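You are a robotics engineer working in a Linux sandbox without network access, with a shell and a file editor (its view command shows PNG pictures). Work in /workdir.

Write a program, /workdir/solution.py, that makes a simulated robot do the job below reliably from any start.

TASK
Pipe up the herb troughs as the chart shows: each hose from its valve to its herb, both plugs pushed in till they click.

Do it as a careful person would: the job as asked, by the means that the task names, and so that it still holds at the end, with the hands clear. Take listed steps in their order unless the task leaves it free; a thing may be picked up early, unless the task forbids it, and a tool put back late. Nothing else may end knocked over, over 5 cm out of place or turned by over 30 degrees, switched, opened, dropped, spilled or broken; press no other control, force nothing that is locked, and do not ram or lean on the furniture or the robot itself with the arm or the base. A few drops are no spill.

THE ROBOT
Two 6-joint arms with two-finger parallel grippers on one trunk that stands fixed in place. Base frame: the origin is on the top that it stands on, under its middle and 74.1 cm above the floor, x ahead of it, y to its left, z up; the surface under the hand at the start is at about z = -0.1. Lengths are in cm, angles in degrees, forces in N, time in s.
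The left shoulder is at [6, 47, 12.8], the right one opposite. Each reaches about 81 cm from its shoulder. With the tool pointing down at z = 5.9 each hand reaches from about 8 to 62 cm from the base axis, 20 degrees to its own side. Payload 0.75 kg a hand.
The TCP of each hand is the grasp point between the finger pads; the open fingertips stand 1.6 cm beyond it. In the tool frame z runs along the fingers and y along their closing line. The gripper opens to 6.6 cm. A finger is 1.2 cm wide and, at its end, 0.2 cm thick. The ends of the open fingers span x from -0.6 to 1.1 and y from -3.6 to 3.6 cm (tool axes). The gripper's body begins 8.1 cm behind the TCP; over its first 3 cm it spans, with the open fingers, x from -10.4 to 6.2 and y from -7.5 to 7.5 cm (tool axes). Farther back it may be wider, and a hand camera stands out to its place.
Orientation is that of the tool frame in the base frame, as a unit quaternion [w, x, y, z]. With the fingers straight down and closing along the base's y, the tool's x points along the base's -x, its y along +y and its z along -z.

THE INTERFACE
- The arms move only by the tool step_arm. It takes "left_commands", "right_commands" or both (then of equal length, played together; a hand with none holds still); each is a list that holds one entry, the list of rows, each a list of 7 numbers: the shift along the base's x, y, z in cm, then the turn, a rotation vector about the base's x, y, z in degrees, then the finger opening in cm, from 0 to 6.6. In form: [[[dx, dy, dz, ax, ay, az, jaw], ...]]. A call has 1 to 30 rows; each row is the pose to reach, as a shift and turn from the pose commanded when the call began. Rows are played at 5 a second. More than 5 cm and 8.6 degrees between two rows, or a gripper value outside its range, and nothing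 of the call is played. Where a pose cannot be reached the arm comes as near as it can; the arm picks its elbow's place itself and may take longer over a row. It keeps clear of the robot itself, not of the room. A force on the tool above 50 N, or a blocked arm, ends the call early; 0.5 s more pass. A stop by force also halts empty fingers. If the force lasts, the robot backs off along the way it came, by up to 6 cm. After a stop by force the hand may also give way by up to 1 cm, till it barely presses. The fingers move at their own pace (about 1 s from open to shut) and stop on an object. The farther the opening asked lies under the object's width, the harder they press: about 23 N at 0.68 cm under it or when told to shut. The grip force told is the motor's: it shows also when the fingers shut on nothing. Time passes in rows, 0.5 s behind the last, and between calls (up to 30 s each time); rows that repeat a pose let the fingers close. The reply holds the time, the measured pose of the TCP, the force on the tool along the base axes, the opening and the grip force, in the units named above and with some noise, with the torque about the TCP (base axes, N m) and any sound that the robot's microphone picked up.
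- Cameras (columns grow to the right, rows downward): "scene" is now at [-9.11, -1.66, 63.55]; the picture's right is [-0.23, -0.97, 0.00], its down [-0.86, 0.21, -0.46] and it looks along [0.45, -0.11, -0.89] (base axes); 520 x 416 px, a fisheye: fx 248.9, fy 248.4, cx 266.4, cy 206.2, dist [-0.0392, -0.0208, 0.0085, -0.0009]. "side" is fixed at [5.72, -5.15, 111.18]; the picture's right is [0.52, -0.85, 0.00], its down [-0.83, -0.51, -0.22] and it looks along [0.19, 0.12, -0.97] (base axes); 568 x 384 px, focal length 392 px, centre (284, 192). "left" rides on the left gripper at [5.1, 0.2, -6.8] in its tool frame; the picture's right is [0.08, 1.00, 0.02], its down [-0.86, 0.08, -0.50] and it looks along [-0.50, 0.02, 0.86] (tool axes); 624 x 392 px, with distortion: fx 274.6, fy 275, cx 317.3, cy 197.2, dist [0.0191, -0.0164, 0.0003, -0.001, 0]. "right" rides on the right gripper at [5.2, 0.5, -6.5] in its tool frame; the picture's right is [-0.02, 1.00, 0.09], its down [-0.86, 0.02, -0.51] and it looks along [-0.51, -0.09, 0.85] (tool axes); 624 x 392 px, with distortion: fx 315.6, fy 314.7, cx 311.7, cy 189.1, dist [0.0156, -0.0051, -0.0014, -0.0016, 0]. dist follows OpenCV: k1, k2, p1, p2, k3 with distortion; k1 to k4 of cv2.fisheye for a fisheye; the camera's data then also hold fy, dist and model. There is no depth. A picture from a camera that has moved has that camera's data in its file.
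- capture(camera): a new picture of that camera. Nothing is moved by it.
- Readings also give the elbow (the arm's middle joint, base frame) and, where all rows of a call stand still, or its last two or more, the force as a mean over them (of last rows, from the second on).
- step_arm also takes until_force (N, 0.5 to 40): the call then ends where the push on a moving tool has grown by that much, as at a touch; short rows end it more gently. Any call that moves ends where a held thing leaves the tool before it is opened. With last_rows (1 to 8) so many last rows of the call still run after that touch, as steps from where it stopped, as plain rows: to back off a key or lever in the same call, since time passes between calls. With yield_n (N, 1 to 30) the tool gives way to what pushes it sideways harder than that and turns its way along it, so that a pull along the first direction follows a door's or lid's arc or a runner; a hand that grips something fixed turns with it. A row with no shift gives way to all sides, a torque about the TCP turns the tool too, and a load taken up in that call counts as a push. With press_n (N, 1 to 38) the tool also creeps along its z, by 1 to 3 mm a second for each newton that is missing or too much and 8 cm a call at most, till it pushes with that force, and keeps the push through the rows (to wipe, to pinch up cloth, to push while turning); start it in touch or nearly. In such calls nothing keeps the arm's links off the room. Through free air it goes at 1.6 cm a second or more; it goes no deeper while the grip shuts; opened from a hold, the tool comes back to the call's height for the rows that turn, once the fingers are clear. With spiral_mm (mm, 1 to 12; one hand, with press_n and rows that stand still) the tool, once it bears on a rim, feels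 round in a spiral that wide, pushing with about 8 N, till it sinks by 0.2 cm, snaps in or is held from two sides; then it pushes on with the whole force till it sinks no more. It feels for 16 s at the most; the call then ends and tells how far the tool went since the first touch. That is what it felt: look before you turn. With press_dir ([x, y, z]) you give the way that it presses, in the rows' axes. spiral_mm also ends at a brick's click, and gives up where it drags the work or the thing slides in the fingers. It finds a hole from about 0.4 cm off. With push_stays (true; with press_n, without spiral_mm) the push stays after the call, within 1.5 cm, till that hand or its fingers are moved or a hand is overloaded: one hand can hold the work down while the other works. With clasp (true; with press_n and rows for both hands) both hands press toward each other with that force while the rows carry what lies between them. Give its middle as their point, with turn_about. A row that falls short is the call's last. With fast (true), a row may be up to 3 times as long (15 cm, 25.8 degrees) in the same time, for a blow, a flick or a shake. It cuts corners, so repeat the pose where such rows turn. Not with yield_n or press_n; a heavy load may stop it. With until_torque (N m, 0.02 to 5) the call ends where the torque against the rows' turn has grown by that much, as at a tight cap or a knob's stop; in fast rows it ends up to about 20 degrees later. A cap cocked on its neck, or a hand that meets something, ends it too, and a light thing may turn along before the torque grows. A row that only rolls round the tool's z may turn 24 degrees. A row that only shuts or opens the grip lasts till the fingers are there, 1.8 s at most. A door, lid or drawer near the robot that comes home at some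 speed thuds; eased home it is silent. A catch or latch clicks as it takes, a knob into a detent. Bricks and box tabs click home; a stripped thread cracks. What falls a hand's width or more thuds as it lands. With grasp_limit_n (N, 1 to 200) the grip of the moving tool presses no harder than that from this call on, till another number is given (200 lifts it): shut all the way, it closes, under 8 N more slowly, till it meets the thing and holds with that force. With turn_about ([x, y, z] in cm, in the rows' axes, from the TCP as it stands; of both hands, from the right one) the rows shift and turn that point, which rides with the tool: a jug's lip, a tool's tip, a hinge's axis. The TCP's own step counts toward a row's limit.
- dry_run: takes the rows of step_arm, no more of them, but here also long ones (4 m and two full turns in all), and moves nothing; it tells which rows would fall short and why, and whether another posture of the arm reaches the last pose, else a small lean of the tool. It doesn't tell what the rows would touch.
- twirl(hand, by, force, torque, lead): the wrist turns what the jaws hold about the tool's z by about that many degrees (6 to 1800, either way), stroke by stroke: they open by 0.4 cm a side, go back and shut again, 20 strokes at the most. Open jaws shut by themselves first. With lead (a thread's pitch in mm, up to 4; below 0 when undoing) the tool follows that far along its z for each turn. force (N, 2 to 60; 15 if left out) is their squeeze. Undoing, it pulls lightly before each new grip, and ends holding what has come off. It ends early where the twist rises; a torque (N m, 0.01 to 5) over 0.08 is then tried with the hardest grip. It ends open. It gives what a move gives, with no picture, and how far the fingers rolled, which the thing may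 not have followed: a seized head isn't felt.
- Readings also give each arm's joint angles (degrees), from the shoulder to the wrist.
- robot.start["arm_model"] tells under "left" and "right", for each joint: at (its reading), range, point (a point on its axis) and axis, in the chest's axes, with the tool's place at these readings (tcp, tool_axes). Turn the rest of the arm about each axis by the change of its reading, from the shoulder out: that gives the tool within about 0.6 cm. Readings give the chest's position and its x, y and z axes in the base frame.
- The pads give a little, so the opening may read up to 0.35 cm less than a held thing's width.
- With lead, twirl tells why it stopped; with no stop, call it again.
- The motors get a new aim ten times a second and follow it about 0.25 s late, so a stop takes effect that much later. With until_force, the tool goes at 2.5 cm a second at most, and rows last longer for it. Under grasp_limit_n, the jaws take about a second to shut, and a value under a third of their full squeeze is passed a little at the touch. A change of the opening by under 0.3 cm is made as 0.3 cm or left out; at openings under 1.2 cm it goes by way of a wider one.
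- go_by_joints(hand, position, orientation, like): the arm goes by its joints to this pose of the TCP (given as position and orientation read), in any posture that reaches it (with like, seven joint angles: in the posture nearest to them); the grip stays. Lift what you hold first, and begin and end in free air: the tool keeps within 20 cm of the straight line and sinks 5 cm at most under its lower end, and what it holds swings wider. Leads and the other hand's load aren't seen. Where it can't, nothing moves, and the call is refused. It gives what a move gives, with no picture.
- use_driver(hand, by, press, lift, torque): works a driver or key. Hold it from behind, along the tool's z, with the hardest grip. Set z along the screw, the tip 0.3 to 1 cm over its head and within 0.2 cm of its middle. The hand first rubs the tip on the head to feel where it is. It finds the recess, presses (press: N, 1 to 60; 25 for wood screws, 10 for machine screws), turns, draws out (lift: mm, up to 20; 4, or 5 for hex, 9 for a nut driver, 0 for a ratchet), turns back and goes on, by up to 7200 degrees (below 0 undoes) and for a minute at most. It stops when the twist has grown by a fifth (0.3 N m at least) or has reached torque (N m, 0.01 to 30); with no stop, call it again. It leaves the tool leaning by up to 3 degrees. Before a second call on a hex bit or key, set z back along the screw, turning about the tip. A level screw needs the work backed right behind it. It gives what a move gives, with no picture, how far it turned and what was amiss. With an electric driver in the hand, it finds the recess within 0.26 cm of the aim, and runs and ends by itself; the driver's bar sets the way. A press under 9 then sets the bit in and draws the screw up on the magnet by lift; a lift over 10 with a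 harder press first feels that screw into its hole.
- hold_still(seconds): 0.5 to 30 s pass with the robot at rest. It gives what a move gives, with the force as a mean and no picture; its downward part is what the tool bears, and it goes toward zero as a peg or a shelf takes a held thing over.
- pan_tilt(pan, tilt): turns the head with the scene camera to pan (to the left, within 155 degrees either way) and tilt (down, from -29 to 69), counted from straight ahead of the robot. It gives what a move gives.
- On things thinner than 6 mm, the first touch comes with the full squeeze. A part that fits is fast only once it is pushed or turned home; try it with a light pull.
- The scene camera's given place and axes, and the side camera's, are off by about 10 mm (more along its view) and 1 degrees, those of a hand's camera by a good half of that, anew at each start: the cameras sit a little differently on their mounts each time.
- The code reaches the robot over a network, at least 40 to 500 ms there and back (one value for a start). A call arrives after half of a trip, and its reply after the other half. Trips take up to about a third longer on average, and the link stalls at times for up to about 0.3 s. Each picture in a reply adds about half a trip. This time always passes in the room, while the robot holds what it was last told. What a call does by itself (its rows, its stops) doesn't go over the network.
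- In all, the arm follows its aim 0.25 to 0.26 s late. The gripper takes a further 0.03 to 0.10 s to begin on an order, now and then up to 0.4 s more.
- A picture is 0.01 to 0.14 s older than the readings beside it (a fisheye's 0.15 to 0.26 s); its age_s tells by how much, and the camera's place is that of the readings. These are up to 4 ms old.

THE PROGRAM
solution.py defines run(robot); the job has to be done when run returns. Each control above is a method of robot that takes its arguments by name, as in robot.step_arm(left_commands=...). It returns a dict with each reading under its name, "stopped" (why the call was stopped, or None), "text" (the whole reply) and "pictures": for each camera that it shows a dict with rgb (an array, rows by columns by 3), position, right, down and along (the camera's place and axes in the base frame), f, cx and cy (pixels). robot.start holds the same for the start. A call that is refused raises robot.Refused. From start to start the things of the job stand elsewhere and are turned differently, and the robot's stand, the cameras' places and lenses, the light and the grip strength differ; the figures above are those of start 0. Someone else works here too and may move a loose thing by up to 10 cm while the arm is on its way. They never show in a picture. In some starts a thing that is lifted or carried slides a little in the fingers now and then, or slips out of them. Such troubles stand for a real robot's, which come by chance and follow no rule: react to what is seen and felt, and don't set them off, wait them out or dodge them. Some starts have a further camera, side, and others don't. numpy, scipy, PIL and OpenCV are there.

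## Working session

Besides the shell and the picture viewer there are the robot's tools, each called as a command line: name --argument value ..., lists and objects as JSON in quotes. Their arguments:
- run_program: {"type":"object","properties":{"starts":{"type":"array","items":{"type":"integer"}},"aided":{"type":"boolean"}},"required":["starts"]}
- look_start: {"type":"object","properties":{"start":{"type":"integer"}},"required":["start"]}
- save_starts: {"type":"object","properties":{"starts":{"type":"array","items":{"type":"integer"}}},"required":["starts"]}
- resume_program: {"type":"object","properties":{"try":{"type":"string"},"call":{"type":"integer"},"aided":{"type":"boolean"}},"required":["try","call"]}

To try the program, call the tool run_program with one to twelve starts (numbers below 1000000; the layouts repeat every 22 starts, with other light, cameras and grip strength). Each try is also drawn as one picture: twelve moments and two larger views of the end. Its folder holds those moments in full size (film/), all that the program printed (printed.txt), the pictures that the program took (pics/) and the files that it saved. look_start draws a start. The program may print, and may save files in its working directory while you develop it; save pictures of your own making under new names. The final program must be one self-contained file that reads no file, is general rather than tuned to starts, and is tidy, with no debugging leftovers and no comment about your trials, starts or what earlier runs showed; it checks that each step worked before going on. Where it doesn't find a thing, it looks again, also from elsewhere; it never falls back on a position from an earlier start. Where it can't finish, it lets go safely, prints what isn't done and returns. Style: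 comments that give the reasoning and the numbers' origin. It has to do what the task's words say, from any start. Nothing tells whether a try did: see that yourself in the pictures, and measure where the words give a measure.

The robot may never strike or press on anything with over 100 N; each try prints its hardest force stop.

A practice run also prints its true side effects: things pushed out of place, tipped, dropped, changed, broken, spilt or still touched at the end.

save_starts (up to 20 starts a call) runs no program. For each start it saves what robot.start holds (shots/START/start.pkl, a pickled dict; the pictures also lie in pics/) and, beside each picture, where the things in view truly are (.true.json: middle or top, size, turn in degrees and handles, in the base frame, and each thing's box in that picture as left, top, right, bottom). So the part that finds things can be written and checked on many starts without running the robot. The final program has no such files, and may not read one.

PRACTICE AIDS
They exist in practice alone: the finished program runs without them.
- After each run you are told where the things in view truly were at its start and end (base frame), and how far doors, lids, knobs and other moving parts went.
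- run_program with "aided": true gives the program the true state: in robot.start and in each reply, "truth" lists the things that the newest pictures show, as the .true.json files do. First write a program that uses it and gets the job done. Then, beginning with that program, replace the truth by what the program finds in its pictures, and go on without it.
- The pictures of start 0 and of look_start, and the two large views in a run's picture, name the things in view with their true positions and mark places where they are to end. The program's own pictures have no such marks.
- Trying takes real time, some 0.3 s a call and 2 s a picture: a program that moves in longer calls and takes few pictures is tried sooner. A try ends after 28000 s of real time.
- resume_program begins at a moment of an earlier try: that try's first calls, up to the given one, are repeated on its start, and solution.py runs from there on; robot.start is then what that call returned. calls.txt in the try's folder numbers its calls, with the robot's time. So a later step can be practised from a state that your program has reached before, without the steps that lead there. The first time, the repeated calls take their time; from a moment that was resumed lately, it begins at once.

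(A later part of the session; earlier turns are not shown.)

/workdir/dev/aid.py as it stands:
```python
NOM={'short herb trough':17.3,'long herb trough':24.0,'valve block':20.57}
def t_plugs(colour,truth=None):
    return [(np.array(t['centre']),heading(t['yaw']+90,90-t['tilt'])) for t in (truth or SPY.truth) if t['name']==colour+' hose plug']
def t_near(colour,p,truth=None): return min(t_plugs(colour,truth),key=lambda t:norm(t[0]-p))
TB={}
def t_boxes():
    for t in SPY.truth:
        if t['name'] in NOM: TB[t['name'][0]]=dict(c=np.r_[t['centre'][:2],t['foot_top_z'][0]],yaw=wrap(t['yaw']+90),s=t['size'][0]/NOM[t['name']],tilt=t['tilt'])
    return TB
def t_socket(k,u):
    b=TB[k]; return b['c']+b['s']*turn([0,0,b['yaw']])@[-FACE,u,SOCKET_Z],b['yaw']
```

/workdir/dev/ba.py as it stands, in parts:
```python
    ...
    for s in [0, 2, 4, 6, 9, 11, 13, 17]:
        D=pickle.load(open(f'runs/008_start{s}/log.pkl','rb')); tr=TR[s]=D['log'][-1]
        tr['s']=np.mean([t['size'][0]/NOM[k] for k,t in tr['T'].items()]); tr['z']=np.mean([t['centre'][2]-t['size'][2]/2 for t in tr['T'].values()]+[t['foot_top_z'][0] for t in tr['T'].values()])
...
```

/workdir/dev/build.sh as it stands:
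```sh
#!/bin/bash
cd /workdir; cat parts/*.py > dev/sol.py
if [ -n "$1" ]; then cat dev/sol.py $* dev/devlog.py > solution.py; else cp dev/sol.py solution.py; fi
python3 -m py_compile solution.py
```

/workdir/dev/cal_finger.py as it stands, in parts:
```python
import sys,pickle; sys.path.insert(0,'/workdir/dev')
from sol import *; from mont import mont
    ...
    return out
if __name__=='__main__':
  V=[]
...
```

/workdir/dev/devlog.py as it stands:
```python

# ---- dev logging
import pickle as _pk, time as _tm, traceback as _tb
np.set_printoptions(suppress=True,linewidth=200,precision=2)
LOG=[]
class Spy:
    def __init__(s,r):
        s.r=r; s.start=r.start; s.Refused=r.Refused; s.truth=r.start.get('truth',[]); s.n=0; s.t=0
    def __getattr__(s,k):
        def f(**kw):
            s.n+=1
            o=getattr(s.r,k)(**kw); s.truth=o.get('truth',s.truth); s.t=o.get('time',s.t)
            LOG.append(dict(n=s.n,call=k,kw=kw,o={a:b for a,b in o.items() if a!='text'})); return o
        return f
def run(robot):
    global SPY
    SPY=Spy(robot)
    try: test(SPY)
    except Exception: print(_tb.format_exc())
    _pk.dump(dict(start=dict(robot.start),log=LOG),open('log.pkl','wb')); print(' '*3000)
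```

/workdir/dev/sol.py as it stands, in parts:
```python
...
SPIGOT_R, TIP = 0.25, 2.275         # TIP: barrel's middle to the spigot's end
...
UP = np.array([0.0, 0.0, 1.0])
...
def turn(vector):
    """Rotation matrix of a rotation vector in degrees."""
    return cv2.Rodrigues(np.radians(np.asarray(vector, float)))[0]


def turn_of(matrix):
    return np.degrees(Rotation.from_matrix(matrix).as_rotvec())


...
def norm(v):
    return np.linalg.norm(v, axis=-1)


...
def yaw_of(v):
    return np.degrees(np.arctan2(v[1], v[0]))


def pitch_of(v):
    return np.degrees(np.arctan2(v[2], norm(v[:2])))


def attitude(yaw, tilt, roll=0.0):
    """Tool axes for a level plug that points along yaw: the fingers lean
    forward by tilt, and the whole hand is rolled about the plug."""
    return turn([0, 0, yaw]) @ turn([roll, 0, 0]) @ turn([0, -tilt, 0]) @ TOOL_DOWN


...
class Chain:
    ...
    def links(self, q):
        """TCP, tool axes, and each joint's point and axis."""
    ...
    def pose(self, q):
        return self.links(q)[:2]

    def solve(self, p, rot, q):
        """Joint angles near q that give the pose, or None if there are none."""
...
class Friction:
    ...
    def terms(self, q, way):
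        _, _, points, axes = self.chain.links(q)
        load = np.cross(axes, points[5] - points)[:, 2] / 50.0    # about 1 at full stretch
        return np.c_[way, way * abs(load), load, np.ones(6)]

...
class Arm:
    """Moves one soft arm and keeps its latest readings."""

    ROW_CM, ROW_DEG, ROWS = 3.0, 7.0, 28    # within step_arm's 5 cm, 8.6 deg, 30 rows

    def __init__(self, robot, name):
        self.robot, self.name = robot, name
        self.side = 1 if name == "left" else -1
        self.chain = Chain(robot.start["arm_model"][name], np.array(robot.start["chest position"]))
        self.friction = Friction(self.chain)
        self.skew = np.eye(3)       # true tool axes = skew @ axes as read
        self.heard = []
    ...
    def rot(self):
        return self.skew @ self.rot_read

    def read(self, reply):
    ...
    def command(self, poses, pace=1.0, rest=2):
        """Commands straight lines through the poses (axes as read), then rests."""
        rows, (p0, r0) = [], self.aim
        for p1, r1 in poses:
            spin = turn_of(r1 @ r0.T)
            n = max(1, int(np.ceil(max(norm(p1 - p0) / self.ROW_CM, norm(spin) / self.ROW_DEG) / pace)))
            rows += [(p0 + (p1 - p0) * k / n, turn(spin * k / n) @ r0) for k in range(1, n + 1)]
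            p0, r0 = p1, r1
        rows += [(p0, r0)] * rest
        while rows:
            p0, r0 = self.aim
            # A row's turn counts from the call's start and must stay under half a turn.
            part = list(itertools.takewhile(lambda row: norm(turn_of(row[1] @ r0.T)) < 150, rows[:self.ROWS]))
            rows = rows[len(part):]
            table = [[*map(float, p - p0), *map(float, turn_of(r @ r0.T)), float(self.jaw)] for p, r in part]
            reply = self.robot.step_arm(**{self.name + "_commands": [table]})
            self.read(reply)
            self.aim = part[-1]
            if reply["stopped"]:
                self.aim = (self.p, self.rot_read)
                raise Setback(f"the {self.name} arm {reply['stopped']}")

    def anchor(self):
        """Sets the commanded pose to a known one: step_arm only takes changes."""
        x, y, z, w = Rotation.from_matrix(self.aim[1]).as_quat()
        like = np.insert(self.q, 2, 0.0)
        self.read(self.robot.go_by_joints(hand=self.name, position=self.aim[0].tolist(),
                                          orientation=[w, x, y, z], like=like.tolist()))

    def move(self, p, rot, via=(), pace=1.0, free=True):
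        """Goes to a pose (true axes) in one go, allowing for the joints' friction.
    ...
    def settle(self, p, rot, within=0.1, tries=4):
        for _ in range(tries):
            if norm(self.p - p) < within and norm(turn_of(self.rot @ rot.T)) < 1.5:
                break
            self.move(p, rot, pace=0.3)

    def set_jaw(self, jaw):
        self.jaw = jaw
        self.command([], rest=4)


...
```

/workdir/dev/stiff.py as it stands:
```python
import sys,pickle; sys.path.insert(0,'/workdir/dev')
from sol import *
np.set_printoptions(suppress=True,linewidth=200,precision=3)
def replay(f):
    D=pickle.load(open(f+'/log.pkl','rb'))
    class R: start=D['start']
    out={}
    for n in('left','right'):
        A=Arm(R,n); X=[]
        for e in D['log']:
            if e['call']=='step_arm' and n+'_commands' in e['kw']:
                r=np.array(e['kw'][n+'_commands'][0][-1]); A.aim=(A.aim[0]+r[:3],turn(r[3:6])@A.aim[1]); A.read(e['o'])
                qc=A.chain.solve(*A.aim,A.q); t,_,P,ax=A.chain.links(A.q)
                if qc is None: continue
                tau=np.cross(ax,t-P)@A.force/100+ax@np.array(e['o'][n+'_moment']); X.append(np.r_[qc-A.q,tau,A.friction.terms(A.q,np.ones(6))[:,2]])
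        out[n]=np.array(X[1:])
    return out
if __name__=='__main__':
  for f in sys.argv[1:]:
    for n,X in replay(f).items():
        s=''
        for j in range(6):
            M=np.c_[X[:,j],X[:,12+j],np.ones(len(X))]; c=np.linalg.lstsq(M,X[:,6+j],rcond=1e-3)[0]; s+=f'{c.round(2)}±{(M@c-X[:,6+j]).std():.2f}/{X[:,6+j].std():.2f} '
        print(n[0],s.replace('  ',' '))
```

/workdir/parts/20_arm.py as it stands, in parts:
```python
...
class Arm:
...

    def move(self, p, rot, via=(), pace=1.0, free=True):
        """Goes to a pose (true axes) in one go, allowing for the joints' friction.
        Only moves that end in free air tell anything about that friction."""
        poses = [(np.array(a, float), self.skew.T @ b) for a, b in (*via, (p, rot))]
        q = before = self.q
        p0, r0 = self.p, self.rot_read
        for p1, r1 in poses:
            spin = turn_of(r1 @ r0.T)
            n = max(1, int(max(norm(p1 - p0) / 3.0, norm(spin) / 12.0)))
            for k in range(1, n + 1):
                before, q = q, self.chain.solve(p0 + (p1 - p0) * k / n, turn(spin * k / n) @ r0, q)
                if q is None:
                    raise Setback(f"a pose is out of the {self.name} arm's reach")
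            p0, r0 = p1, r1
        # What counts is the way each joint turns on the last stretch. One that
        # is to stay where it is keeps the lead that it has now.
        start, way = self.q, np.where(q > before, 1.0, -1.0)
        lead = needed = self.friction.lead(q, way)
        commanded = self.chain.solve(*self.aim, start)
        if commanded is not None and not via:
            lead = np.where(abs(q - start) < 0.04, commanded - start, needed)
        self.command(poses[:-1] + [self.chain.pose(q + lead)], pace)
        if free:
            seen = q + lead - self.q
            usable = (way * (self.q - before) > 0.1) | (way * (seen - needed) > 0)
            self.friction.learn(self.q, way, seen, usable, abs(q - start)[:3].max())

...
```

```bash
cd /workdir && python3 - <<'E'
import sys; sys.path.insert(0,'dev')
from stiff import *
np.set_printoptions(precision=2)
X=replay('runs/010_start2')['left']
for x in X[:26]: print(x[:6],x[6:12])
E
```

```text
[ 0.02  0.09 -0.09  0.06  0.   -0.36] [-0.13 -1.22 -1.65 -0.35  0.07  0.05]
[-0.37  0.03 -0.73 -0.11 -0.41 -0.13] [-0.45  0.49  3.03  0.57  1.66  0.06]
[-0.14  0.09  0.03  0.06 -0.41 -0.06] [ 0.18 -1.31 -1.78 -0.29 -0.05  0.01]
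[-0.13  0.31  0.08  0.23 -0.79 -0.56] [-0.08 -2.69 -1.64 -0.32  0.58  0.01]
[-0.18  0.38  0.11 -0.19 -0.48  0.41] [ 0.24 -3.08 -2.12 -0.28  0.42  0.1 ]
[-0.17 -0.78 -1.   -0.23  0.13  0.15] [ 0.07  1.93  2.16  0.47 -0.15 -0.02]
[-0.03 -0.38 -0.91  0.32  0.41 -0.18] [-0.58  0.82  3.56  0.38  1.72 -0.05]
[-0.12 -0.15 -1.11 -0.14  0.59  0.13] [-0.73  0.8   3.78  0.55  1.88  0.05]
[-0.04 -0.1  -1.12  0.15  0.73 -0.13] [-0.87  0.89  3.91  0.38  2.   -0.04]
[-0.11 -0.24 -0.98 -0.03  0.52 -0.06] [-0.42  0.63  3.72  0.43  1.89 -0.03]
[-0.18 -0.25 -0.92 -0.11  0.44 -0.09] [-0.7   0.85  3.89  0.43  1.97 -0.02]
[-0.11 -0.22 -0.93 -0.18  0.13 -0.09] [-0.72  0.99  3.89  0.55  2.07  0.06]
[-0.14 -0.32 -0.83  0.04  0.18 -0.13] [-0.66  0.89  3.96  0.47  2.13  0.  ]
[-0.21 -0.37 -0.62 -0.23  0.1  -0.25] [-0.45  0.85  4.05  0.5   2.12 -0.01]
[-0.46 -0.28 -0.9  -0.23 -0.26 -0.52] [ 0.12  0.69  4.68  0.77  2.5  -0.01]
[-0.64 -0.14 -1.07 -0.25 -0.5  -1.01] [ 0.33 -0.28  5.96  1.01  3.66  0.07]
[-0.63 -0.15 -0.98 -0.51 -0.67 -0.65] [0.56 0.29 5.38 1.11 3.44 0.13]
[-0.88  0.1  -1.43 -0.39 -0.59 -1.03] [ 0.88 -0.19  6.81  1.32  4.17  0.12]
[-0.93  0.23 -1.55 -1.04 -0.69 -0.77] [ 1.69 -1.02  7.67  1.61  4.96  0.13]
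[-0.91  0.14 -1.47 -0.67 -0.7  -0.74] [ 1.41 -0.78  7.1   1.48  4.6   0.08]
[-0.9   0.15 -1.49 -0.67 -0.67 -0.62] [ 1.4  -0.71  7.35  1.54  4.75  0.06]
[-0.1  -0.11 -1.04 -0.23  0.04  0.03] [-0.25  0.27  3.79  0.56  2.61  0.04]
[ 0.32 -2.12 -0.32 -0.2   0.28  0.25] [ 0.66  0.54 -3.06 -0.32 -2.3  -0.02]
[-0.31 -0.87 -0.16  0.1   0.18 -0.38] [ 0.38 -0.38 -3.03  0.1  -2.05  0.  ]
[-0.06  0.2  -0.24  0.23 -0.25 -0.07] [ 0.33 -1.66 -1.82  0.12 -0.31 -0.04]
[ 0.17  0.06 -0.28  0.08 -0.18 -0.12] [-0.31 -1.78 -1.95 -0.02 -0.44 -0.06]
```

```bash
cd /workdir && cat > dev/stiff.py <<'E'
import sys,pickle; sys.path.insert(0,'/workdir/dev')
from sol import *
np.set_printoptions(suppress=True,linewidth=200,precision=2)
def replay(f):
    D=pickle.load(open(f+'/log.pkl','rb'))
    class R: start=D['start']
    out={}
    for n in('left','right'):
        A=Arm(R,n); X=[]
        for e in D['log']:
            if e['call']=='step_arm' and n+'_commands' in e['kw']:
                r=np.array(e['kw'][n+'_commands'][0][-1]); A.aim=(A.aim[0]+r[:3],turn(r[3:6])@A.aim[1]); A.read(e['o'])
                qc=A.chain.solve(*A.aim,A.q); t,_,P,ax=A.chain.links(A.q)
                if qc is None: continue
                X.append((qc-A.q,np.cross(ax,t-P)/100,ax,A.force,np.array(e['o'][n+'_moment']),A.friction.terms(A.q,np.ones(6))[:,2]))
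        out[n]=X[1:]
    return out
if __name__=='__main__':
  for f in sys.argv[1:]:
    for n,X in replay(f).items():
      for w in (0,.03,.1,1):
        M=[];Y=[]
        for dq,Jv,Jw,F,T,load in X:
            J=np.c_[Jv,w*Jw]; G=np.linalg.solve(J.T@J+1e-4*np.eye(6),J.T)[:3]
            M.append(np.c_[-G*dq,G[:,1:3]*load[1:3],G[:,:5]]); Y.append(F)
        M=np.vstack(M);Y=np.concatenate(Y); c=np.linalg.lstsq(M,Y,rcond=1e-6)[0]
        if w in(0,1): print(n[0],w,c[:6],(M@c-Y).std().round(2),Y.std().round(1))
E
python3 dev/stiff.py runs/010_start2 runs/011_start24 runs/011_start46
```

```text
l 0 [   1.38    2.1     6.84    1.52    3.95 1015.12] 2.64 10.6
l 1 [ 2.52  2.46  2.35 -1.47  0.43  0.36] 2.6 10.6
r 0 [    0.78     2.08     5.83     4.36     5.31 -1266.12] 3.19 8.4
r 1 [ 1.7   2.63  1.73 -0.55 -0.1   0.1 ] 2.74 8.4
l 0 [    1.47     2.6      3.72     1.52     3.92 -3960.26] 2.17 13.4
l 1 [ 3.8   1.56 -0.22  0.95 -1.31  1.76] 3.11 13.4
r 0 [   -0.94     3.04     7.34     3.2      4.32 -4359.66] 3.84 7.7
r 1 [ 1.51  2.57  1.84 -0.22 -1.3   0.06] 3.06 7.7
l 0 [    1.41     2.82     1.76     1.59     1.68 -1883.58] 3.86 13.3
l 1 [ 2.73  1.72 -0.45  2.29 -0.    0.83] 2.95 13.3
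r 0 [    0.9      2.56     8.52     3.38     3.16 -1177.87] 4.64 9.8
r 1 [ 3.64  2.79  2.05  1.23 -0.88 -1.04] 4.01 9.8
```

```bash
cd /workdir && cat > dev/t_ins.py <<'E'
def test(robot):
    arms=[Arm(robot,'left'),Arm(robot,'right')]
    for A in arms:
        A.move([32,A.side*38,28],attitude(0,10)); A.anchor()
    robot.pan_tilt(pan=0,tilt=52)
    def cap(A): robot.capture(camera=A.name); t_boxes()
    def press(A,d,n,rows=8,**kw):
        o=robot.step_arm(**{A.name+'_commands':[[[0,0,0,0,0,0,A.jaw]]*rows]},press_n=n,press_dir=[float(x) for x in d],**kw); A.read(o)
        return {k[-22:]:v for k,v in o.items() if k.startswith('the') or k=='stopped' and v}
    def job(A,colour,near,k,u,off,ub=None,tilt=35):
        robot.capture(camera='scene'); c,d=t_near(colour,np.array(near)); R=attitude(yaw_of(d),tilt)
        p=c-.3*d+1.04*UP; A.jaw=3.2
        A.move(p+UP*4,R,via=[(p+UP*16,R)]); A.settle(p+UP*3,R); cap(A)
        A.move(p+UP*1.2,R,pace=.3);A.move(p-UP*.1,R,pace=.3,free=False); A.set_jaw(0)
        A.move(p+UP*4,R); cap(A); c,d=t_near(colour,A.p); print(colour,k,u,'in hand',(c-A.p)@A.rot)
        if k not in TB:
            A.move(p+UP*14,R); A.move([38,{'v':0,'l':-29,'s':24}[k],14],attitude(0,25)); cap(A)
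        S,yaw=t_socket(k,u); Q=turn([0,0,yaw]); S=S+Q@[0,*off]
        def state():
            c,d=t_near(colour,A.p); S1,y1=t_socket(k,u); return c,d,(c+d*TIP*TB[k]['s']-S1)@turn([0,0,y1])
        R=attitude(yaw,tilt,-15*A.side*(k=='v')); A.move(S-Q[:,0]*8+UP,R)
        if ub is not None:
            B=arms[A.side>0]; top=TB[k]['c']+TB[k]['s']*Q@[-2.3,ub,8]; RB=attitude(-B.side*65,35); B.jaw=0
            pb=top-RB@[.6,0,1.6]; B.move(pb+UP*3,RB,via=[(pb+UP*12+[-5,B.side*10,0],RB)]); B.move(pb+UP*.7,RB,pace=.3); F=B.force; t=SPY.t
            print(' brace',press(B,-UP,22,push_stays=True),B.p-pb,turn_of(B.rot@RB.T),B.force-F,round(SPY.t-t))
        for dist in (4,3,2,1.2,.6,.2):
            cap(A); c,d,e=state()
            if dist==4: R=turn([0,0,yaw-yaw_of(d)])@A.rot
            tip=(c+d*TIP*TB[k]['s']-A.p)@A.rot
            p=S-Q[:,0]*dist-R@tip; A.move(p,R,pace=.3)
        F0=A.force
        def show(step):
            cap(A); c,d,e=state()
            print(f' {step} went',(A.p-p)@Q,'tip',e,round(yaw_of(d)-yaw),round(pitch_of(d)),'F',((A.force-F0)@Q).round(),A.heard,(t_socket(k,u)[0]-S)@Q+[0,*off])
        show(0); t=SPY.t; r=press(A,Q[:,0],22,spiral_mm=4); show((r,round(SPY.t-t)))
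        A.heard=[]; A.aim=(A.p,A.rot_read); A.set_jaw(3); A.command([(A.p+UP*4-Q[:,0]*4,R)]); A.anchor()
        if ub is not None: B.aim=(B.p,B.rot_read); B.command([(B.p+UP*8,RB)]); print(' B',B.p-B.aim[0]); B.anchor(); B.move([32,B.side*38,28],attitude(0,10))
        A.move([32,A.side*38,28],attitude(0,10),via=[(A.p+UP*12-Q[:,0]*3,R)])
    job(arms[1],'orange',[30,-50,0],'l',-7.59,(0.2,0))
    job(arms[1],'orange',[30,-10,0],'v',-7.62,(0,0.),1.9)
    job(arms[0],'blue',[39,14,0],'v',0,(0.2,0.0),-5.7)
    job(arms[0],'red',[30,50,0],'s',-4.28,(0,0.2))
    job(arms[0],'red',[20,0,0],'v',7.62,(0,-0.2),-1.9)
E
dev/build.sh dev/aid.py dev/t_ins.py
```

```text
(no output)
```

run_program --starts '[24,46]' --aided true

```text
start 24: the program ran to its end; ended at 262 s after 177 calls; force stops 0; side effects: none; picture: runs/013_start24/film.png
truly, at the start (base frame, cm): drip hose with red plugs middle [15.0, 21.9, -0.2]; red hose plug middle [26.4, 28.2, 0.0], turned -84.0 degrees; red hose plug middle [27.1, 15.8, 0.1], turned -100.0 degrees; drip hose with blue plugs middle [26.5, 14.4, -0.3]; blue hose plug middle [36.8, 18.5, 0.0], turned -91.0 degrees; blue hose plug middle [39.1, 14.4, 0.0], turned -69.0 degrees; drip hose with yellow plugs middle [23.2, 3.3, -0.3]; yellow hose plug middle [35.9, 5.2, 0.0], turned -107.0 degrees; yellow hose plug middle [33.4, -4.7, 0.0], turned -105.0 degrees; drip hose with white plugs middle [27.8, -24.6, -0.2]; white hose plug middle [33.0, -11.9, 0.0], turned -48.0 degrees; white hose plug middle [42.9, -26.9, 0.0], turned -71.0 degrees; drip hose with orange plugs middle [25.5, -38.7, -0.3]; orange hose plug middle [32.2, -25.9, 0.0], turned -54.0 degrees; orange hose plug middle [39.4, -41.0,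 0.0], turned -71.0 degrees; long herb trough middle [51.7, -29.0, 6.0], turned -101.0 degrees
truly, at the end (base frame, cm): drip hose with red plugs middle [37.2, 12.1, 1.2]; red hose plug middle [48.3, 18.5, 3.9], turned -82.0 degrees; red hose plug middle [49.5, 7.3, 0.1], turned -94.0 degrees; drip hose with blue plugs middle [35.2, 6.5, 0.8]; blue hose plug middle [39.8, 21.6, 0.0], turned -37.0 degrees; blue hose plug middle [49.8, 0.7, 3.8], turned -92.0 degrees; drip hose with yellow plugs middle [31.7, 3.1, -0.3]; yellow hose plug middle [45.4, 0.7, 0.0], turned -131.0 degrees; yellow hose plug middle [36.3, -9.1, 0.0], turned -130.0 degrees; drip hose with white plugs middle [29.3, -25.6, 0.2]; white hose plug middle [32.8, -13.7, 0.0], turned -40.0 degrees; white hose plug middle [42.1, -20.8, 0.2], turned -39.0 degrees; drip hose with orange plugs middle [37.2, -20.2, 1.2]; orange hose plug middle [49.3, -7.1, 3.9], turned -87.0 degrees; orange hose plug middle [44.0, -35.3, 3.8], turned -102.0 degrees; long herb trough middle [51.8, -29.0, 6.0], turned -101.0 degrees

start 46: the program ran to its end; ended at 75 s after 47 calls; force stops 1, the hardest at 65 N; side effects: drip orange hose a is still touched; picture: runs/013_start46/film.png
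truly, at the start (base frame, cm): drip hose with red plugs middle [14.9, 21.9, -0.2]; red hose plug middle [26.4, 28.2, 0.0], turned -84.0 degrees; red hose plug middle [26.7, 14.5, 0.1], turned -111.0 degrees; drip hose with blue plugs middle [26.4, 14.4, -0.3]; blue hose plug middle [36.7, 18.5, 0.0], turned -90.0 degrees; blue hose plug middle [39.1, 14.4, 0.0], turned -69.0 degrees; drip hose with yellow plugs middle [23.2, 3.3, -0.3]; yellow hose plug middle [35.9, 5.2, 0.0], turned -107.0 degrees; yellow hose plug middle [33.4, -4.7, 0.0], turned -104.0 degrees; drip hose with white plugs middle [27.4, -25.1, -0.2]; white hose plug middle [32.3, -12.8, 0.0], turned -51.0 degrees; white hose plug middle [42.9, -26.9, 0.0], turned -71.0 degrees; drip hose with orange plugs middle [25.5, -38.7, -0.3]; orange hose plug middle [32.3, -25.9, 0.0], turned -54.0 degrees; orange hose plug middle [39.3, -41.0, 0.0], turned -71.0 degrees; valve block middle [53.9, 0.4, 4.1], turned -90.0 degrees
truly, at the end (base frame, cm): drip hose with red plugs middle [14.9, 21.9, -0.2]; red hose plug middle [26.4, 28.2, 0.0], turned -84.0 degrees; red hose plug middle [26.7, 14.5, 0.1], turned -111.0 degrees; drip hose with blue plugs middle [26.4, 14.4, -0.3]; blue hose plug middle [36.7, 18.5, 0.0], turned -90.0 degrees; blue hose plug middle [39.1, 14.4, 0.0], turned -69.0 degrees; drip hose with yellow plugs middle [23.2, 3.3, -0.3]; yellow hose plug middle [35.9, 5.2, 0.0], turned -107.0 degrees; yellow hose plug middle [33.4, -4.7, 0.0], turned -104.0 degrees; drip hose with white plugs middle [27.5, -25.2, -0.2]; white hose plug middle [32.3, -12.8, 0.0], turned -51.0 degrees; white hose plug middle [42.9, -26.9, 0.0], turned -71.0 degrees; drip hose with orange plugs middle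 [32.7, -37.2, 0.9]; orange hose plug middle [30.2, -22.6, 0.0], turned -28.0 degrees; orange hose plug middle [50.1, -38.1, 3.9], turned -89.0 degrees; long herb trough middle [56.0, -30.1, 6.0], turned -87.0 degrees
```

```bash
cd /workdir && for f in runs/013_start*; do sed 's/ \+$//; s/  */ /g' $f/printed.txt ; done
```

```text
orange l -7.59 in hand [-0.02 0.32 1.3 ]
 0 went [0.04 0.04 0.07] tip [-0.09 0.18 0.04] -1 -2 F [0. 0. 0.] [] [-0. -0. 0.]
 ({'stopped': 'stopped in row 8 (right hand): it sank and bears again, or is held from two sides; the commanded pose is now the measured one', ' since the first touch': [0.74, -0.29, -0.13]}, 3) went [ 0.92 -0.18 -0.18] tip [ 0.56 -0.09 -0.32] -1 -6 F [-12. -3. 3.] [] [0.1 0.02 0. ]
orange v -7.62 in hand [0.58 1. 1.64]
 brace {} [ 0.19 -0.42 0.44] [-2.18 -2.03 0.33] [-6.29 6.27 8.67] 2
 0 went [-0.08 0.08 0.2 ] tip [-0.3 0.04 0.21] 0 -3 F [0. 0. 0.] [] [0. 0. 0.]
 ({'stopped': 'stopped in row 8 (right hand): it sank and bears again, or is held from two sides; the commanded pose is now the measured one', ' since the first touch': [1.55, -0.13, -0.06]}, 5) went [ 1.79 0.11 -0.24] tip [ 0.25 0.01 -0.71] -4 -11 F [-12. -4. 2.] [] [ 1.11 -0.14 0. ]
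 B [-0.08 0.73 -4.79]
blue v 0 in hand [ 0.26 -0.88 1.07]
 brace {} [0.55 0.25 0.57] [ 1.63 -1.65 -0.32] [-1.98 -3.63 13.07] 2
 0 went [ 0.12 -0.04 0.02] tip [-0.1 0.07 0.05] 0 -2 F [0. 0. 0.] [] [-0. 0. 0.]
 ({'stopped': 'stopped in row 8 (left hand): it sank and bears again, or is held from two sides; the commanded pose is now the measured one', ' since the first touch': [1.21, 0.13, -0.09]}, 8) went [ 1.5 -0.2 -0.36] tip [ 0.36 0.01 -0.67] 1 -10 F [-9. -0. 1.] [] [0.8 0.04 0. ]
 B [-0.32 -0.22 -5.13]
red s -4.28 in hand [ 0.23 -0.85 1.2 ]
 0 went [ 0.01 -0.03 0.08] tip [-0.16 0.01 0.24] 0 -2 F [0. 0. 0.] [] [ 0. 0. -0.]
 ({'stopped': 'stopped in row 8 (left hand): it sank and bears again, or is held from two sides; the commanded pose is now the measured one', ' since the first touch': [0.93, 0.24, 0.08]}, 14) went [ 1.27 -0.05 -0.15] tip [ 0.94 -0.04 -0.02] 0 -1 F [-11. -4. 1.] ['snap'] [ 0. 0. -0.]
red v 7.62 in hand [ 0.16 -1.05 0.92]
 brace {} [0.21 0.23 0.48] [ 2.56 -2.69 -0.17] [-5.02 -5.08 9.6 ] 2
 0 went [-0.02 -0.02 -0.05] tip [-0.23 -0.03 -0.29] -1 2 F [0. 0. 0.] [] [0. 0. 0.]
 ({'stopped': 'stopped in row 8 (left hand): it sank and bears again, or is held from two sides; the commanded pose is now the measured one', ' since the first touch': [1.72, -0.14, 0.08]}, 7) went [ 1.8 -0.56 -0.23] tip [-0.16 -1.01 -0.69] -5 -3 F [-10. -1. -0.] [] [1.69 0.24 0. ]
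 B [-0.16 -0.19 -4.17]

orange l -7.59 in hand [-0.02 0.3 1.37]
 0 went [-0.04 0.04 -0.01] tip [-0.29 0.23 0. ] 1 -3 F [0. 0. 0.] [] [-0. -0. 0.]
 ({' since the first touch': [6.88, -2.9, 0.09]}, 17) went [ 7.53 -1.48 -0.18] tip [ 0.7 -0.03 -0.02] 10 -1 F [-11. 2. 1.] [] [ 6.44 -1.17 0. ]
Traceback (most recent call last):
 File "solution.py", line 473, in run
 try: test(SPY)
 ~~~~^^^^^
 File "solution.py", line 452, in test
 job(arms[1],'orange',[30,-10,0],'v',-7.62,(0,0.),1.9)
 ~~~^^^^^^^^^^^^^^^^^^^^^^^^^^^^^^^^^^^^^^^^^^^^^^^^^^
 File "solution.py", line 426, in job
 A.move(p+UP*1.2,R,pace=.3);A.move(p-UP*.1,R,pace=.3,free=False); A.set_jaw(0)
 ~~~~~~~~~^^^
 File "solution.py", line 254, in set_jaw
 self.command([], rest=4)
 ~~~~~~~~~~~~^^^^^^^^^^^^
 File "solution.py", line 210, in command
 raise Setback(f"the {self.name} arm {reply['stopped']}")
<run_path>.Setback: the right arm stopped in row 1 (right hand): the force on the tool passed its limit at 65 N (the readings are from after the stop); the commanded pose is now the measured one
```

```bash
cd /workdir && sed -i "s/90-t\['tilt'\]/t['tilt']-90/" dev/aid.py
cat > dev/t_k.py <<'E'
def test(robot):
    arms=[Arm(robot,'left'),Arm(robot,'right')]; rng=np.random.default_rng(0)
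    for A in arms:
        A.jaw=0; A.move([32,A.side*38,28],attitude(0,10)); A.anchor()
    for A,p,R in ((arms[0],[44,-2,1.0],attitude(0,35,-15)),(arms[1],[43,-33,1.0],attitude(-10,35))):
        p=np.array(p); A.move(p+UP*3,R,via=[(p+UP*15,R)]); A.move(p-UP*2.5,R,pace=.3,free=False); print(SPY.n,A.p,A.force)
        q0=A.chain.solve(*A.aim,A.q)
        for j,a in enumerate((1.2,1.2,1.2,2.5,2.5,4)):
            for s in (1,-1,1,-1,0):
                q=q0.copy(); q[j]+=s*a; A.command([A.chain.pose(q)],rest=4)
        print(SPY.n)
        A.move([32,A.side*38,28],attitude(0,10),via=[(p+UP*15,R)])
    A=arms[1]; A.move([38,-29,14],attitude(0,25)); robot.capture(camera='right'); b=t_boxes()['l']; Q=turn([0,0,b['yaw']]); R=attitude(b['yaw']+90,0)
    for x in (-2.5,-4.4):
        p=b['c']+b['s']*Q@[x,-4,9.2]+UP*1.6; A.move(p+UP*3,R,via=[(p+UP*8,R)])
        for z in np.arange(1,-3,-.5):
            A.move(p+UP*z,R,pace=.3,free=False); print(z,A.p-p,A.force[2])
        robot.capture(camera='right'); A.move(p+UP*8,R)
E
dev/build.sh dev/aid.py dev/t_k.py
```

```text
(no output)
```

run_program --starts '[46]' --aided true

```text
start 46: the program ran to its end; ended at 76 s after 39 calls; force stops 1, the hardest at 60 N; side effects: none; picture: runs/014_start46/film.png
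truly, at the start (base frame, cm): drip hose with red plugs middle [14.9, 21.9, -0.2]; red hose plug middle [26.4, 28.2, 0.0], turned -84.0 degrees; red hose plug middle [26.7, 14.5, 0.1], turned -111.0 degrees; drip hose with blue plugs middle [26.4, 14.4, -0.3]; blue hose plug middle [36.7, 18.5, 0.0], turned -90.0 degrees; blue hose plug middle [39.1, 14.4, 0.0], turned -69.0 degrees; drip hose with yellow plugs middle [23.2, 3.3, -0.3]; yellow hose plug middle [35.9, 5.2, 0.0], turned -107.0 degrees; yellow hose plug middle [33.4, -4.7, 0.0], turned -104.0 degrees; drip hose with white plugs middle [27.4, -25.1, -0.2]; white hose plug middle [32.3, -12.8, 0.0], turned -51.0 degrees; white hose plug middle [42.9, -26.9, 0.0], turned -71.0 degrees; drip hose with orange plugs middle [25.5, -38.7, -0.3]; orange hose plug middle [32.3, -25.9, 0.0], turned -54.0 degrees; orange hose plug middle [39.3, -41.0, 0.0], turned -71.0 degrees; valve block middle [53.9, 0.4, 4.1], turned -90.0 degrees
truly, at the end (base frame, cm): drip hose with red plugs middle [14.9, 21.9, -0.2]; red hose plug middle [26.4, 28.2, 0.0], turned -84.0 degrees; red hose plug middle [26.7, 14.5, 0.1], turned -111.0 degrees; drip hose with blue plugs middle [26.4, 14.4, -0.3]; blue hose plug middle [36.7, 18.5, 0.0], turned -90.0 degrees; blue hose plug middle [39.1, 14.4, 0.0], turned -69.0 degrees; drip hose with yellow plugs middle [23.2, 3.3, -0.3]; yellow hose plug middle [35.9, 5.2, 0.0], turned -107.0 degrees; yellow hose plug middle [33.4, -4.7, 0.0], turned -104.0 degrees; drip hose with white plugs middle [27.4, -25.1, -0.2]; white hose plug middle [32.3, -12.8, 0.0], turned -51.0 degrees; white hose plug middle [42.9, -26.9, 0.0], turned -71.0 degrees; drip hose with orange plugs middle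 [25.5, -38.7, -0.3]; orange hose plug middle [32.3, -25.9, 0.0], turned -54.0 degrees; orange hose plug middle [39.3, -41.0, 0.0], turned -71.0 degrees; long herb trough middle [51.7, -29.0, 6.0], turned -101.0 degrees
```

```bash
cd /workdir && for f in runs/014_start*; do sed 's/ \+$//; s/  */ /g' $f/printed.txt ; done; python3 - <<'E'
import sys; sys.path.insert(0,'dev')
from stiff import *
for n,X in replay('runs/014_start46').items():
    X=X[1:32]
    for j in range(6):
        a,b=X[1+5*j+2],X[1+5*j+3]
        dF,dT=a[3]-b[3],a[4]-b[4]
        print(j,a[0]-b[0],dF,dT,-(a[1]@dF+a[2]@dT))
E
```

```text
6 [43.81 -2.56 0.96] [-13.67 12.47 23.33]
36
Traceback (most recent call last):
 File "solution.py", line 448, in run
 try: test(SPY)
 ~~~~^^^^^
 File "solution.py", line 418, in test
 p=np.array(p); A.move(p+UP*3,R,via=[(p+UP*15,R)]); A.move(p-UP*2.5,R,pace=.3,free=False); print(SPY.n,A.p,A.force)
 ~~~~~~^^^^^^^^^^^^^^^^^^^^^^^^^^^^^^^
 File "solution.py", line 240, in move
 self.command(poses[:-1] + [self.chain.pose(q + lead)], pace)
 ~~~~~~~~~~~~^^^^^^^^^^^^^^^^^^^^^^^^^^^^^^^^^^^^^^^^^^^^^^^^
 File "solution.py", line 210, in command
 raise Setback(f"the {self.name} arm {reply['stopped']}")
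<run_path>.Setback: the right arm stopped in row 6 (right hand): the force on the tool passed its limit at 60 N (the readings are from after the stop); the commanded pose is now the measured one


0 [ 2.39  0.03  0.02 -0.14 -0.09  0.38] [ 9.5   2.9  -2.22] [-0.01 -0.01  0.13] [ 5.94 -1.09 -0.15  0.77 -0.81 -0.1 ]
1 [-0.2   2.31  0.01  0.93 -0.26 -0.79] [-9.64 13.04 12.37] [ 0.01  0.11 -0.05] [ 0.11  5.68 -0.23  0.06 -1.79  0.02]
2 [ 0.09  0.31  1.56  0.89  1.11 -0.3 ] [ 18.88 -29.16   0.51] [ 0.32 -0.18  0.52] [-1.17  4.24 10.16  1.47  4.87 -0.16]
3 [0.63 0.3  0.17 1.12 0.31 0.24] [ 4.59 -0.5   2.56] [ 0.33 -0.25  0.14] [ 2.23  1.76  1.59  0.89 -0.1   0.14]
4 [-0.38 -0.1   0.18  0.9   3.53 -0.89] [ 12.72 -17.84 -11.85] [-1.12 -0.52 -0.45] [-0.93 -3.54  3.2   0.24  3.94 -0.21]
5 [ 0.16  0.12 -0.18 -0.46  0.14  1.47] [-5.74 11.77  1.79] [-0.43 -0.01 -0.47] [ 1.17 -0.06 -2.74 -0.22 -1.49  0.11]Traceback (most recent call last):
  File "<stdin>", line 6, in <module>
IndexError: list index out of range
```

```bash
cd /workdir && python3 - <<'E'
import sys; sys.path.insert(0,'dev')
from stiff import *
X=replay('runs/014_start46')['left'][1:32]
dq=np.array([x[0] for x in X]); W=np.array([np.r_[x[3],x[4]] for x in X]); J=np.c_[X[0][1],X[0][2]]
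M=np.c_[dq,np.ones(len(dq))]
tau=-W@J.T
c=np.linalg.lstsq(M,tau,rcond=None)[0]; print(c.T,(M@c-tau).std(0))
print(J)
for a,b in zip(dq[:22],tau): print(a,b)
E
```

```text
[[ 2.79 -0.32 -0.34  0.16  0.06  0.15  0.32]
 [-1.06  2.83  1.49  1.46 -1.58  0.35  4.3 ]
 [-0.77  0.86  3.02  1.82  0.12 -0.76  1.66]
 [ 0.25  0.14  0.42  0.5  -0.01  0.07  0.35]
 [-0.63 -0.26  1.47  0.52  0.8  -0.6  -0.16]
 [-0.06 -0.   -0.07  0.1  -0.04  0.14 -0.04]] [0.6  0.85 1.39 0.15 0.68 0.03]
[[-0.5  -0.38 -0.    0.    0.   -1.  ]
 [-0.06  0.1  -0.62  0.87  0.5   0.  ]
 [-0.15  0.25 -0.37  0.87  0.5   0.  ]
 [-0.1  -0.02 -0.07 -0.45  0.77  0.45]
 [ 0.01  0.19 -0.05  0.81  0.13  0.58]
 [-0.    0.   -0.   -0.59  0.22  0.78]]
[-0.59  1.67  0.3  -0.41 -1.42  0.37] [-1.9  11.78  2.84  0.4  -1.65  0.08]
[ 0.57  1.66  0.3  -0.25 -1.46  0.48] [ 2.15  9.97  0.23  0.55 -3.31  0.01]
[-1.79  1.66  0.23 -0.23 -1.25  0.54] [-5.32 13.02  4.25  0.22 -0.46  0.19]
[ 0.64  1.81 -0.09 -0.   -0.88  0.62] [ 0.63 11.62  4.77  1.06 -0.8   0.02]
[-1.75  1.78 -0.11  0.14 -0.79  0.23] [-5.31 12.71  4.92  0.28 -0.01  0.12]
[-0.59  1.83 -0.26  0.46 -0.71 -0.32] [-2.52 12.36  4.98  0.57 -0.22  0.01]
[-0.59  3.08 -0.4   0.65 -0.52 -0.17] [-1.72 14.93  4.91  0.9  -1.27  0.06]
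[-0.55  0.68 -0.33  0.42 -0.59 -0.06] [-0.28  7.08  1.19  0.35 -1.37  0.05]
[-0.71  3.08 -0.53  1.46 -0.55 -1.13] [-1.71 14.36  4.99  0.78 -0.98  0.02]
[-0.51  0.77 -0.54  0.53 -0.29 -0.33] [-1.81  8.69  5.21  0.71  0.85  0.  ]
[-0.52  1.96 -0.53  0.53 -0.31 -0.34] [-0.74  9.09  2.15  0.44 -1.05  0.07]
[-0.54  1.96  0.58  0.83 -0.2  -0.52] [-2.4  13.88  9.27  1.32  2.03 -0.07]
[-0.45  1.92 -1.59  0.11 -0.3  -0.2 ] [-0.31  8.1  -2.22 -0.23 -3.62  0.1 ]
[-0.32  2.27 -0.06  0.79  0.93 -0.35] [-2.08 11.5   8.23  1.26  2.04 -0.05]
[-0.4   1.96 -1.62 -0.1  -0.17 -0.04] [-0.92  7.26 -1.84 -0.24 -2.97  0.13]
[-0.49  1.98 -0.62  0.67 -0.04 -0.65] [-2.73 12.1   5.96  0.74  0.44  0.01]
[-0.18  1.97 -0.19  0.95 -0.2   0.06] [-0.1  10.97  3.5   0.92 -0.95  0.13]
[-0.73  1.6  -0.28 -0.21 -0.36 -0.11] [-2.25  9.77  1.48 -0.01 -1.52  0.02]
[-0.11  1.79 -0.01  1.29  0.04  0.05] [-0.44 11.86  4.61  1.1  -0.7   0.16]
[-0.74  1.49 -0.18  0.17 -0.27 -0.19] [-2.66 10.11  3.04  0.19 -0.59  0.02]
[-0.46  1.66 -0.29  1.39  0.2  -0.11] [-1.75 10.99  5.47  0.98  0.34  0.13]
[-0.53  1.6   0.07  0.89  1.74 -0.28] [-1.07  7.5   5.1   0.85  1.6  -0.02]
```

```bash
cd /workdir && python3 - <<'E'
import re
s=open('parts/20_arm.py').read()
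s=s.replace('''    def move(self, p, rot, via=(), pace=1.0, free=True):
        """Goes to a pose (true axes) in one go, allowing for the joints' friction.
        Only moves that end in free air tell anything about that friction."""''','''    def move(self, p, rot, via=(), pace=1.0, push=None):
        """Goes to a pose (true axes) in one go, allowing for the joints' friction.
        push is the force (N) to exert there. It is None in free air, and only
        such moves tell anything about the friction."""''')
s=s.replace('''        if commanded is not None and not via:
            lead = np.where(abs(q - start) < 0.04, commanded - start, needed)
        self.command(poses[:-1] + [self.chain.pose(q + lead)], pace)
        if free:''','''        if push is not None:
            # Just aiming deeper would push away from the shoulder, as the arm is
            # seven times stiffer that way than across; so each joint gets its share.
            tcp, _, points, axes = self.chain.links(q)
            lead = needed + np.cross(axes, tcp - points) @ push / self.STIFFNESS
        elif commanded is not None and not via:
            lead = np.where(abs(q - start) < 0.04, commanded - start, needed)
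        self.command(poses[:-1] + [self.chain.pose(q + lead)], pace)
        if push is None:''')
s=s.replace('''30 rows
''','''30 rows
    STIFFNESS = np.array([270, 270, 270, 90, 90, 40])   # N cm per degree, with the fingers pinned
''',1)
open('parts/20_arm.py','w').write(s)
E
cat > dev/t_ins.py <<'E'
def test(robot):
    arms=[Arm(robot,'left'),Arm(robot,'right')]; Z=np.zeros(3)
    for A in arms:
        A.move([32,A.side*38,28],attitude(0,10)); A.anchor()
    robot.pan_tilt(pan=0,tilt=52)
    def cap(A): robot.capture(camera=A.name); t_boxes()
    def job(A,colour,near,k,u,off,ub=None,tilt=35):
        robot.capture(camera='scene'); c,d=t_near(colour,np.array(near)); R=attitude(yaw_of(d),tilt)
        p=c-.3*d+1.04*UP; A.jaw=4
        A.move(p+UP*4,R,via=[(p+UP*16,R)]); A.settle(p+UP*3,R); cap(A)
        A.move(p+UP*1.2,R,pace=.3);A.move(p-UP*.1,R,pace=.3,push=Z); A.set_jaw(0)
        A.move(p+UP*4,R); cap(A); c,d=t_near(colour,A.p); print(colour,k,u,'in hand',(c-A.p)@A.rot)
        if k not in TB:
            A.move(p+UP*14,R); A.move([38,{'v':0,'l':-29,'s':24}[k],14],attitude(0,25)); cap(A)
        S,yaw=t_socket(k,u); Q=turn([0,0,yaw]); S=S+Q@[0,*off]+.1*UP
        def state():
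            c,d=t_near(colour,A.p); S1,y1=t_socket(k,u); return c,d,(c+d*TIP*TB[k]['s']-S1-.1*UP)@turn([0,0,y1])
        R=attitude(yaw,tilt,-15*A.side*(k=='v')); A.move(S-Q[:,0]*8+UP,R)
        for dist in (4,3,2,1.2,.6,.2):
            cap(A); c,d,e=state()
            if dist>=3: R=turn(np.degrees(np.cross(d,Q[:,0])))@A.rot
            tip=(c+d*TIP*TB[k]['s']-A.p)@A.rot
            p=S-Q[:,0]*dist-R@tip; A.move(p,R,pace=.3)
        F0=A.force; last=None
        def show(step):
            nonlocal last
            cap(A); c,d,e=state(); w=(A.p-p)@Q
            if last is None or norm(w-last)>.04: print(f' {step} went',w,'tip',e,round(yaw_of(d)-yaw),round(pitch_of(d)),'F',((A.force-F0)@Q).round(),*A.heard,((t_socket(k,u)[0]-S)@Q+[0,*off])[:2].round(1))
            last=w
        show(0)
        for F in range(2,32,2):
            a=(A.p-p)@Q[:,0]
            A.move(p+Q[:,0]*(a+.1),R,pace=.3,push=F*Q[:,0]); show(F)
            if A.heard or a>1.8: break
        A.heard=[]; A.move(A.p,A.rot,push=Z); A.set_jaw(3); A.move(A.p+UP*4-Q[:,0]*4,R)
        A.move([32,A.side*38,28],attitude(0,10),via=[(A.p+UP*12-Q[:,0]*3,R)])
    job(arms[1],'orange',[30,-50,0],'l',-7.59,(0.,0))
    job(arms[0],'blue',[39,14,0],'v',0,(0.,0.0),-5.7)
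    job(arms[0],'red',[30,50,0],'s',-4.28,(0,0.))
E
dev/build.sh dev/aid.py dev/t_ins.py
```

```text
(no output)
```

run_program --starts '[24,46,68]' --aided true

```text
start 24: the program ran to its end; ended at 149 s after 138 calls; force stops 0; side effects: none; picture: runs/015_start24/film.png
truly, at the start (base frame, cm): drip hose with red plugs middle [15.0, 21.9, -0.2]; red hose plug middle [26.4, 28.2, 0.0], turned -84.0 degrees; red hose plug middle [27.1, 15.8, 0.1], turned -100.0 degrees; drip hose with blue plugs middle [26.5, 14.4, -0.3]; blue hose plug middle [36.8, 18.5, 0.0], turned -91.0 degrees; blue hose plug middle [39.1, 14.4, 0.0], turned -69.0 degrees; drip hose with yellow plugs middle [23.2, 3.3, -0.3]; yellow hose plug middle [35.9, 5.2, 0.0], turned -107.0 degrees; yellow hose plug middle [33.4, -4.7, 0.0], turned -105.0 degrees; drip hose with white plugs middle [27.8, -24.6, -0.2]; white hose plug middle [33.0, -11.9, 0.0], turned -48.0 degrees; white hose plug middle [42.9, -26.9, 0.0], turned -71.0 degrees; drip hose with orange plugs middle [25.5, -38.7, -0.3]; orange hose plug middle [32.2, -25.9, 0.0], turned -54.0 degrees; orange hose plug middle [39.4, -41.0, 0.0], turned -71.0 degrees; long herb trough middle [51.7, -29.0, 6.0], turned -101.0 degrees
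truly, at the end (base frame, cm): drip hose with red plugs middle [32.1, 19.9, 1.0]; red hose plug middle [48.4, 18.5, 4.0], turned -82.0 degrees; red hose plug middle [31.5, 8.1, 0.1], turned -143.0 degrees; drip hose with blue plugs middle [34.7, 6.8, 1.2]; blue hose plug middle [35.6, 23.6, 0.0], turned -22.0 degrees; blue hose plug middle [50.5, 1.4, 3.9], turned -89.0 degrees; drip hose with yellow plugs middle [23.3, 3.3, -0.3]; yellow hose plug middle [35.9, 5.0, 0.0], turned -106.0 degrees; yellow hose plug middle [33.4, -4.7, 0.0], turned -105.0 degrees; drip hose with white plugs middle [27.8, -24.6, -0.2]; white hose plug middle [33.0, -11.9, 0.0], turned -48.0 degrees; white hose plug middle [42.9, -26.9, 0.0], turned -71.0 degrees; drip hose with orange plugs middle [29.8, -35.2, 0.8]; orange hose plug middle [29.1, -21.5, 0.0], turned -32.0 degrees; orange hose plug middle [46.4, -36.0, 4.0], turned -97.0 degrees; long herb trough middle [53.5, -29.1, 6.0], turned -96.0 degrees

start 46: the program ran to its end; ended at 159 s after 145 calls; force stops 0; side effects: none; picture: runs/015_start46/film.png
truly, at the start (base frame, cm): drip hose with red plugs middle [14.9, 21.9, -0.2]; red hose plug middle [26.4, 28.2, 0.0], turned -84.0 degrees; red hose plug middle [26.7, 14.5, 0.1], turned -111.0 degrees; drip hose with blue plugs middle [26.4, 14.4, -0.3]; blue hose plug middle [36.7, 18.5, 0.0], turned -90.0 degrees; blue hose plug middle [39.1, 14.4, 0.0], turned -69.0 degrees; drip hose with yellow plugs middle [23.2, 3.3, -0.3]; yellow hose plug middle [35.9, 5.2, 0.0], turned -107.0 degrees; yellow hose plug middle [33.4, -4.7, 0.0], turned -104.0 degrees; drip hose with white plugs middle [27.4, -25.1, -0.2]; white hose plug middle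 [32.3, -12.8, 0.0], turned -51.0 degrees; white hose plug middle [42.9, -26.9, 0.0], turned -71.0 degrees; drip hose with orange plugs middle [25.5, -38.7, -0.3]; orange hose plug middle [32.3, -25.9, 0.0], turned -54.0 degrees; orange hose plug middle [39.3, -41.0, 0.0], turned -71.0 degrees; valve block middle [53.9, 0.4, 4.1], turned -90.0 degrees
truly, at the end (base frame, cm): drip hose with red plugs middle [32.0, 20.0, 1.1]; red hose plug middle [48.3, 18.5, 4.0], turned -82.0 degrees; red hose plug middle [31.2, 8.1, 0.1], turned -140.0 degrees; drip hose with blue plugs middle [34.5, 5.6, 1.2]; blue hose plug middle [37.7, 20.8, 0.0], turned -35.0 degrees; blue hose plug middle [49.9, 0.8, 3.9], turned -90.0 degrees; drip hose with yellow plugs middle [23.3, 3.3, -0.3]; yellow hose plug middle [35.9, 5.1, 0.0], turned -105.0 degrees; yellow hose plug middle [33.4, -4.7, 0.0], turned -105.0 degrees; drip hose with white plugs middle [27.4, -25.1, -0.2]; white hose plug middle [32.3, -12.8, 0.0], turned -51.0 degrees; white hose plug middle [42.9, -26.9, 0.0], turned -71.0 degrees; drip hose with orange plugs middle [28.7, -35.7, 1.0]; orange hose plug middle [32.2, -25.7, 0.0], turned -60.0 degrees; orange hose plug middle [44.4, -35.5, 4.0], turned -101.0 degrees; long herb trough middle [51.8, -29.1, 6.0], turned -100.0 degrees

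start 68: the program ran to its end; ended at 170 s after 137 calls; force stops 0; side effects: none; picture: runs/015_start68/film.png
truly, at the start (base frame, cm): drip hose with red plugs middle [15.0, 21.9, -0.2]; red hose plug middle [26.4, 28.2, 0.0], turned -84.0 degrees; red hose plug middle [26.9, 15.0, 0.1], turned -107.0 degrees; drip hose with blue plugs middle [26.5, 14.4, -0.3]; blue hose plug middle [36.8, 18.5, 0.0], turned -91.0 degrees; blue hose plug middle [39.1, 14.4, 0.0], turned -69.0 degrees; drip hose with yellow plugs middle [23.2, 3.3, -0.3]; yellow hose plug middle [35.9, 5.2, 0.0], turned -107.0 degrees; yellow hose plug middle [33.4, -4.7, 0.0], turned -105.0 degrees; drip hose with white plugs middle [27.7, -24.8, -0.2]; white hose plug middle [32.8, -12.1, 0.0], turned -48.0 degrees; white hose plug middle [42.9, -26.9, 0.0], turned -71.0 degrees; drip hose with orange plugs middle [25.5, -38.7, -0.3]; orange hose plug middle [32.3, -25.9, 0.0], turned -54.0 degrees; orange hose plug middle [39.3, -41.0, 0.0], turned -71.0 degrees; short herb trough middle [53.7, 23.7, 5.7], turned -82.0 degrees
truly, at the end (base frame, cm): drip hose with red plugs middle [31.8, 20.2, 1.0]; red hose plug middle [48.3, 18.5, 4.0], turned -82.0 degrees; red hose plug middle [30.5, 8.3, 0.1], turned -143.0 degrees; drip hose with blue plugs middle [32.9, 7.0, 1.3]; blue hose plug middle [36.0, 23.4, 0.0], turned -30.0 degrees; blue hose plug middle [47.8, 0.4, 4.0], turned -90.0 degrees; drip hose with yellow plugs middle [23.3, 3.3, -0.3]; yellow hose plug middle [35.8, 5.0, 0.0], turned -106.0 degrees; yellow hose plug middle [33.4, -4.7, 0.0], turned -105.0 degrees; drip hose with white plugs middle [27.6, -24.7, -0.2]; white hose plug middle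 [32.8, -12.1, 0.0], turned -48.0 degrees; white hose plug middle [42.8, -26.9, 0.0], turned -72.0 degrees; drip hose with orange plugs middle [28.7, -35.4, 0.9]; orange hose plug middle [31.8, -24.7, 0.0], turned -56.0 degrees; orange hose plug middle [44.4, -35.5, 4.0], turned -101.0 degrees; long herb trough middle [51.8, -29.0, 6.0], turned -101.0 degrees
```

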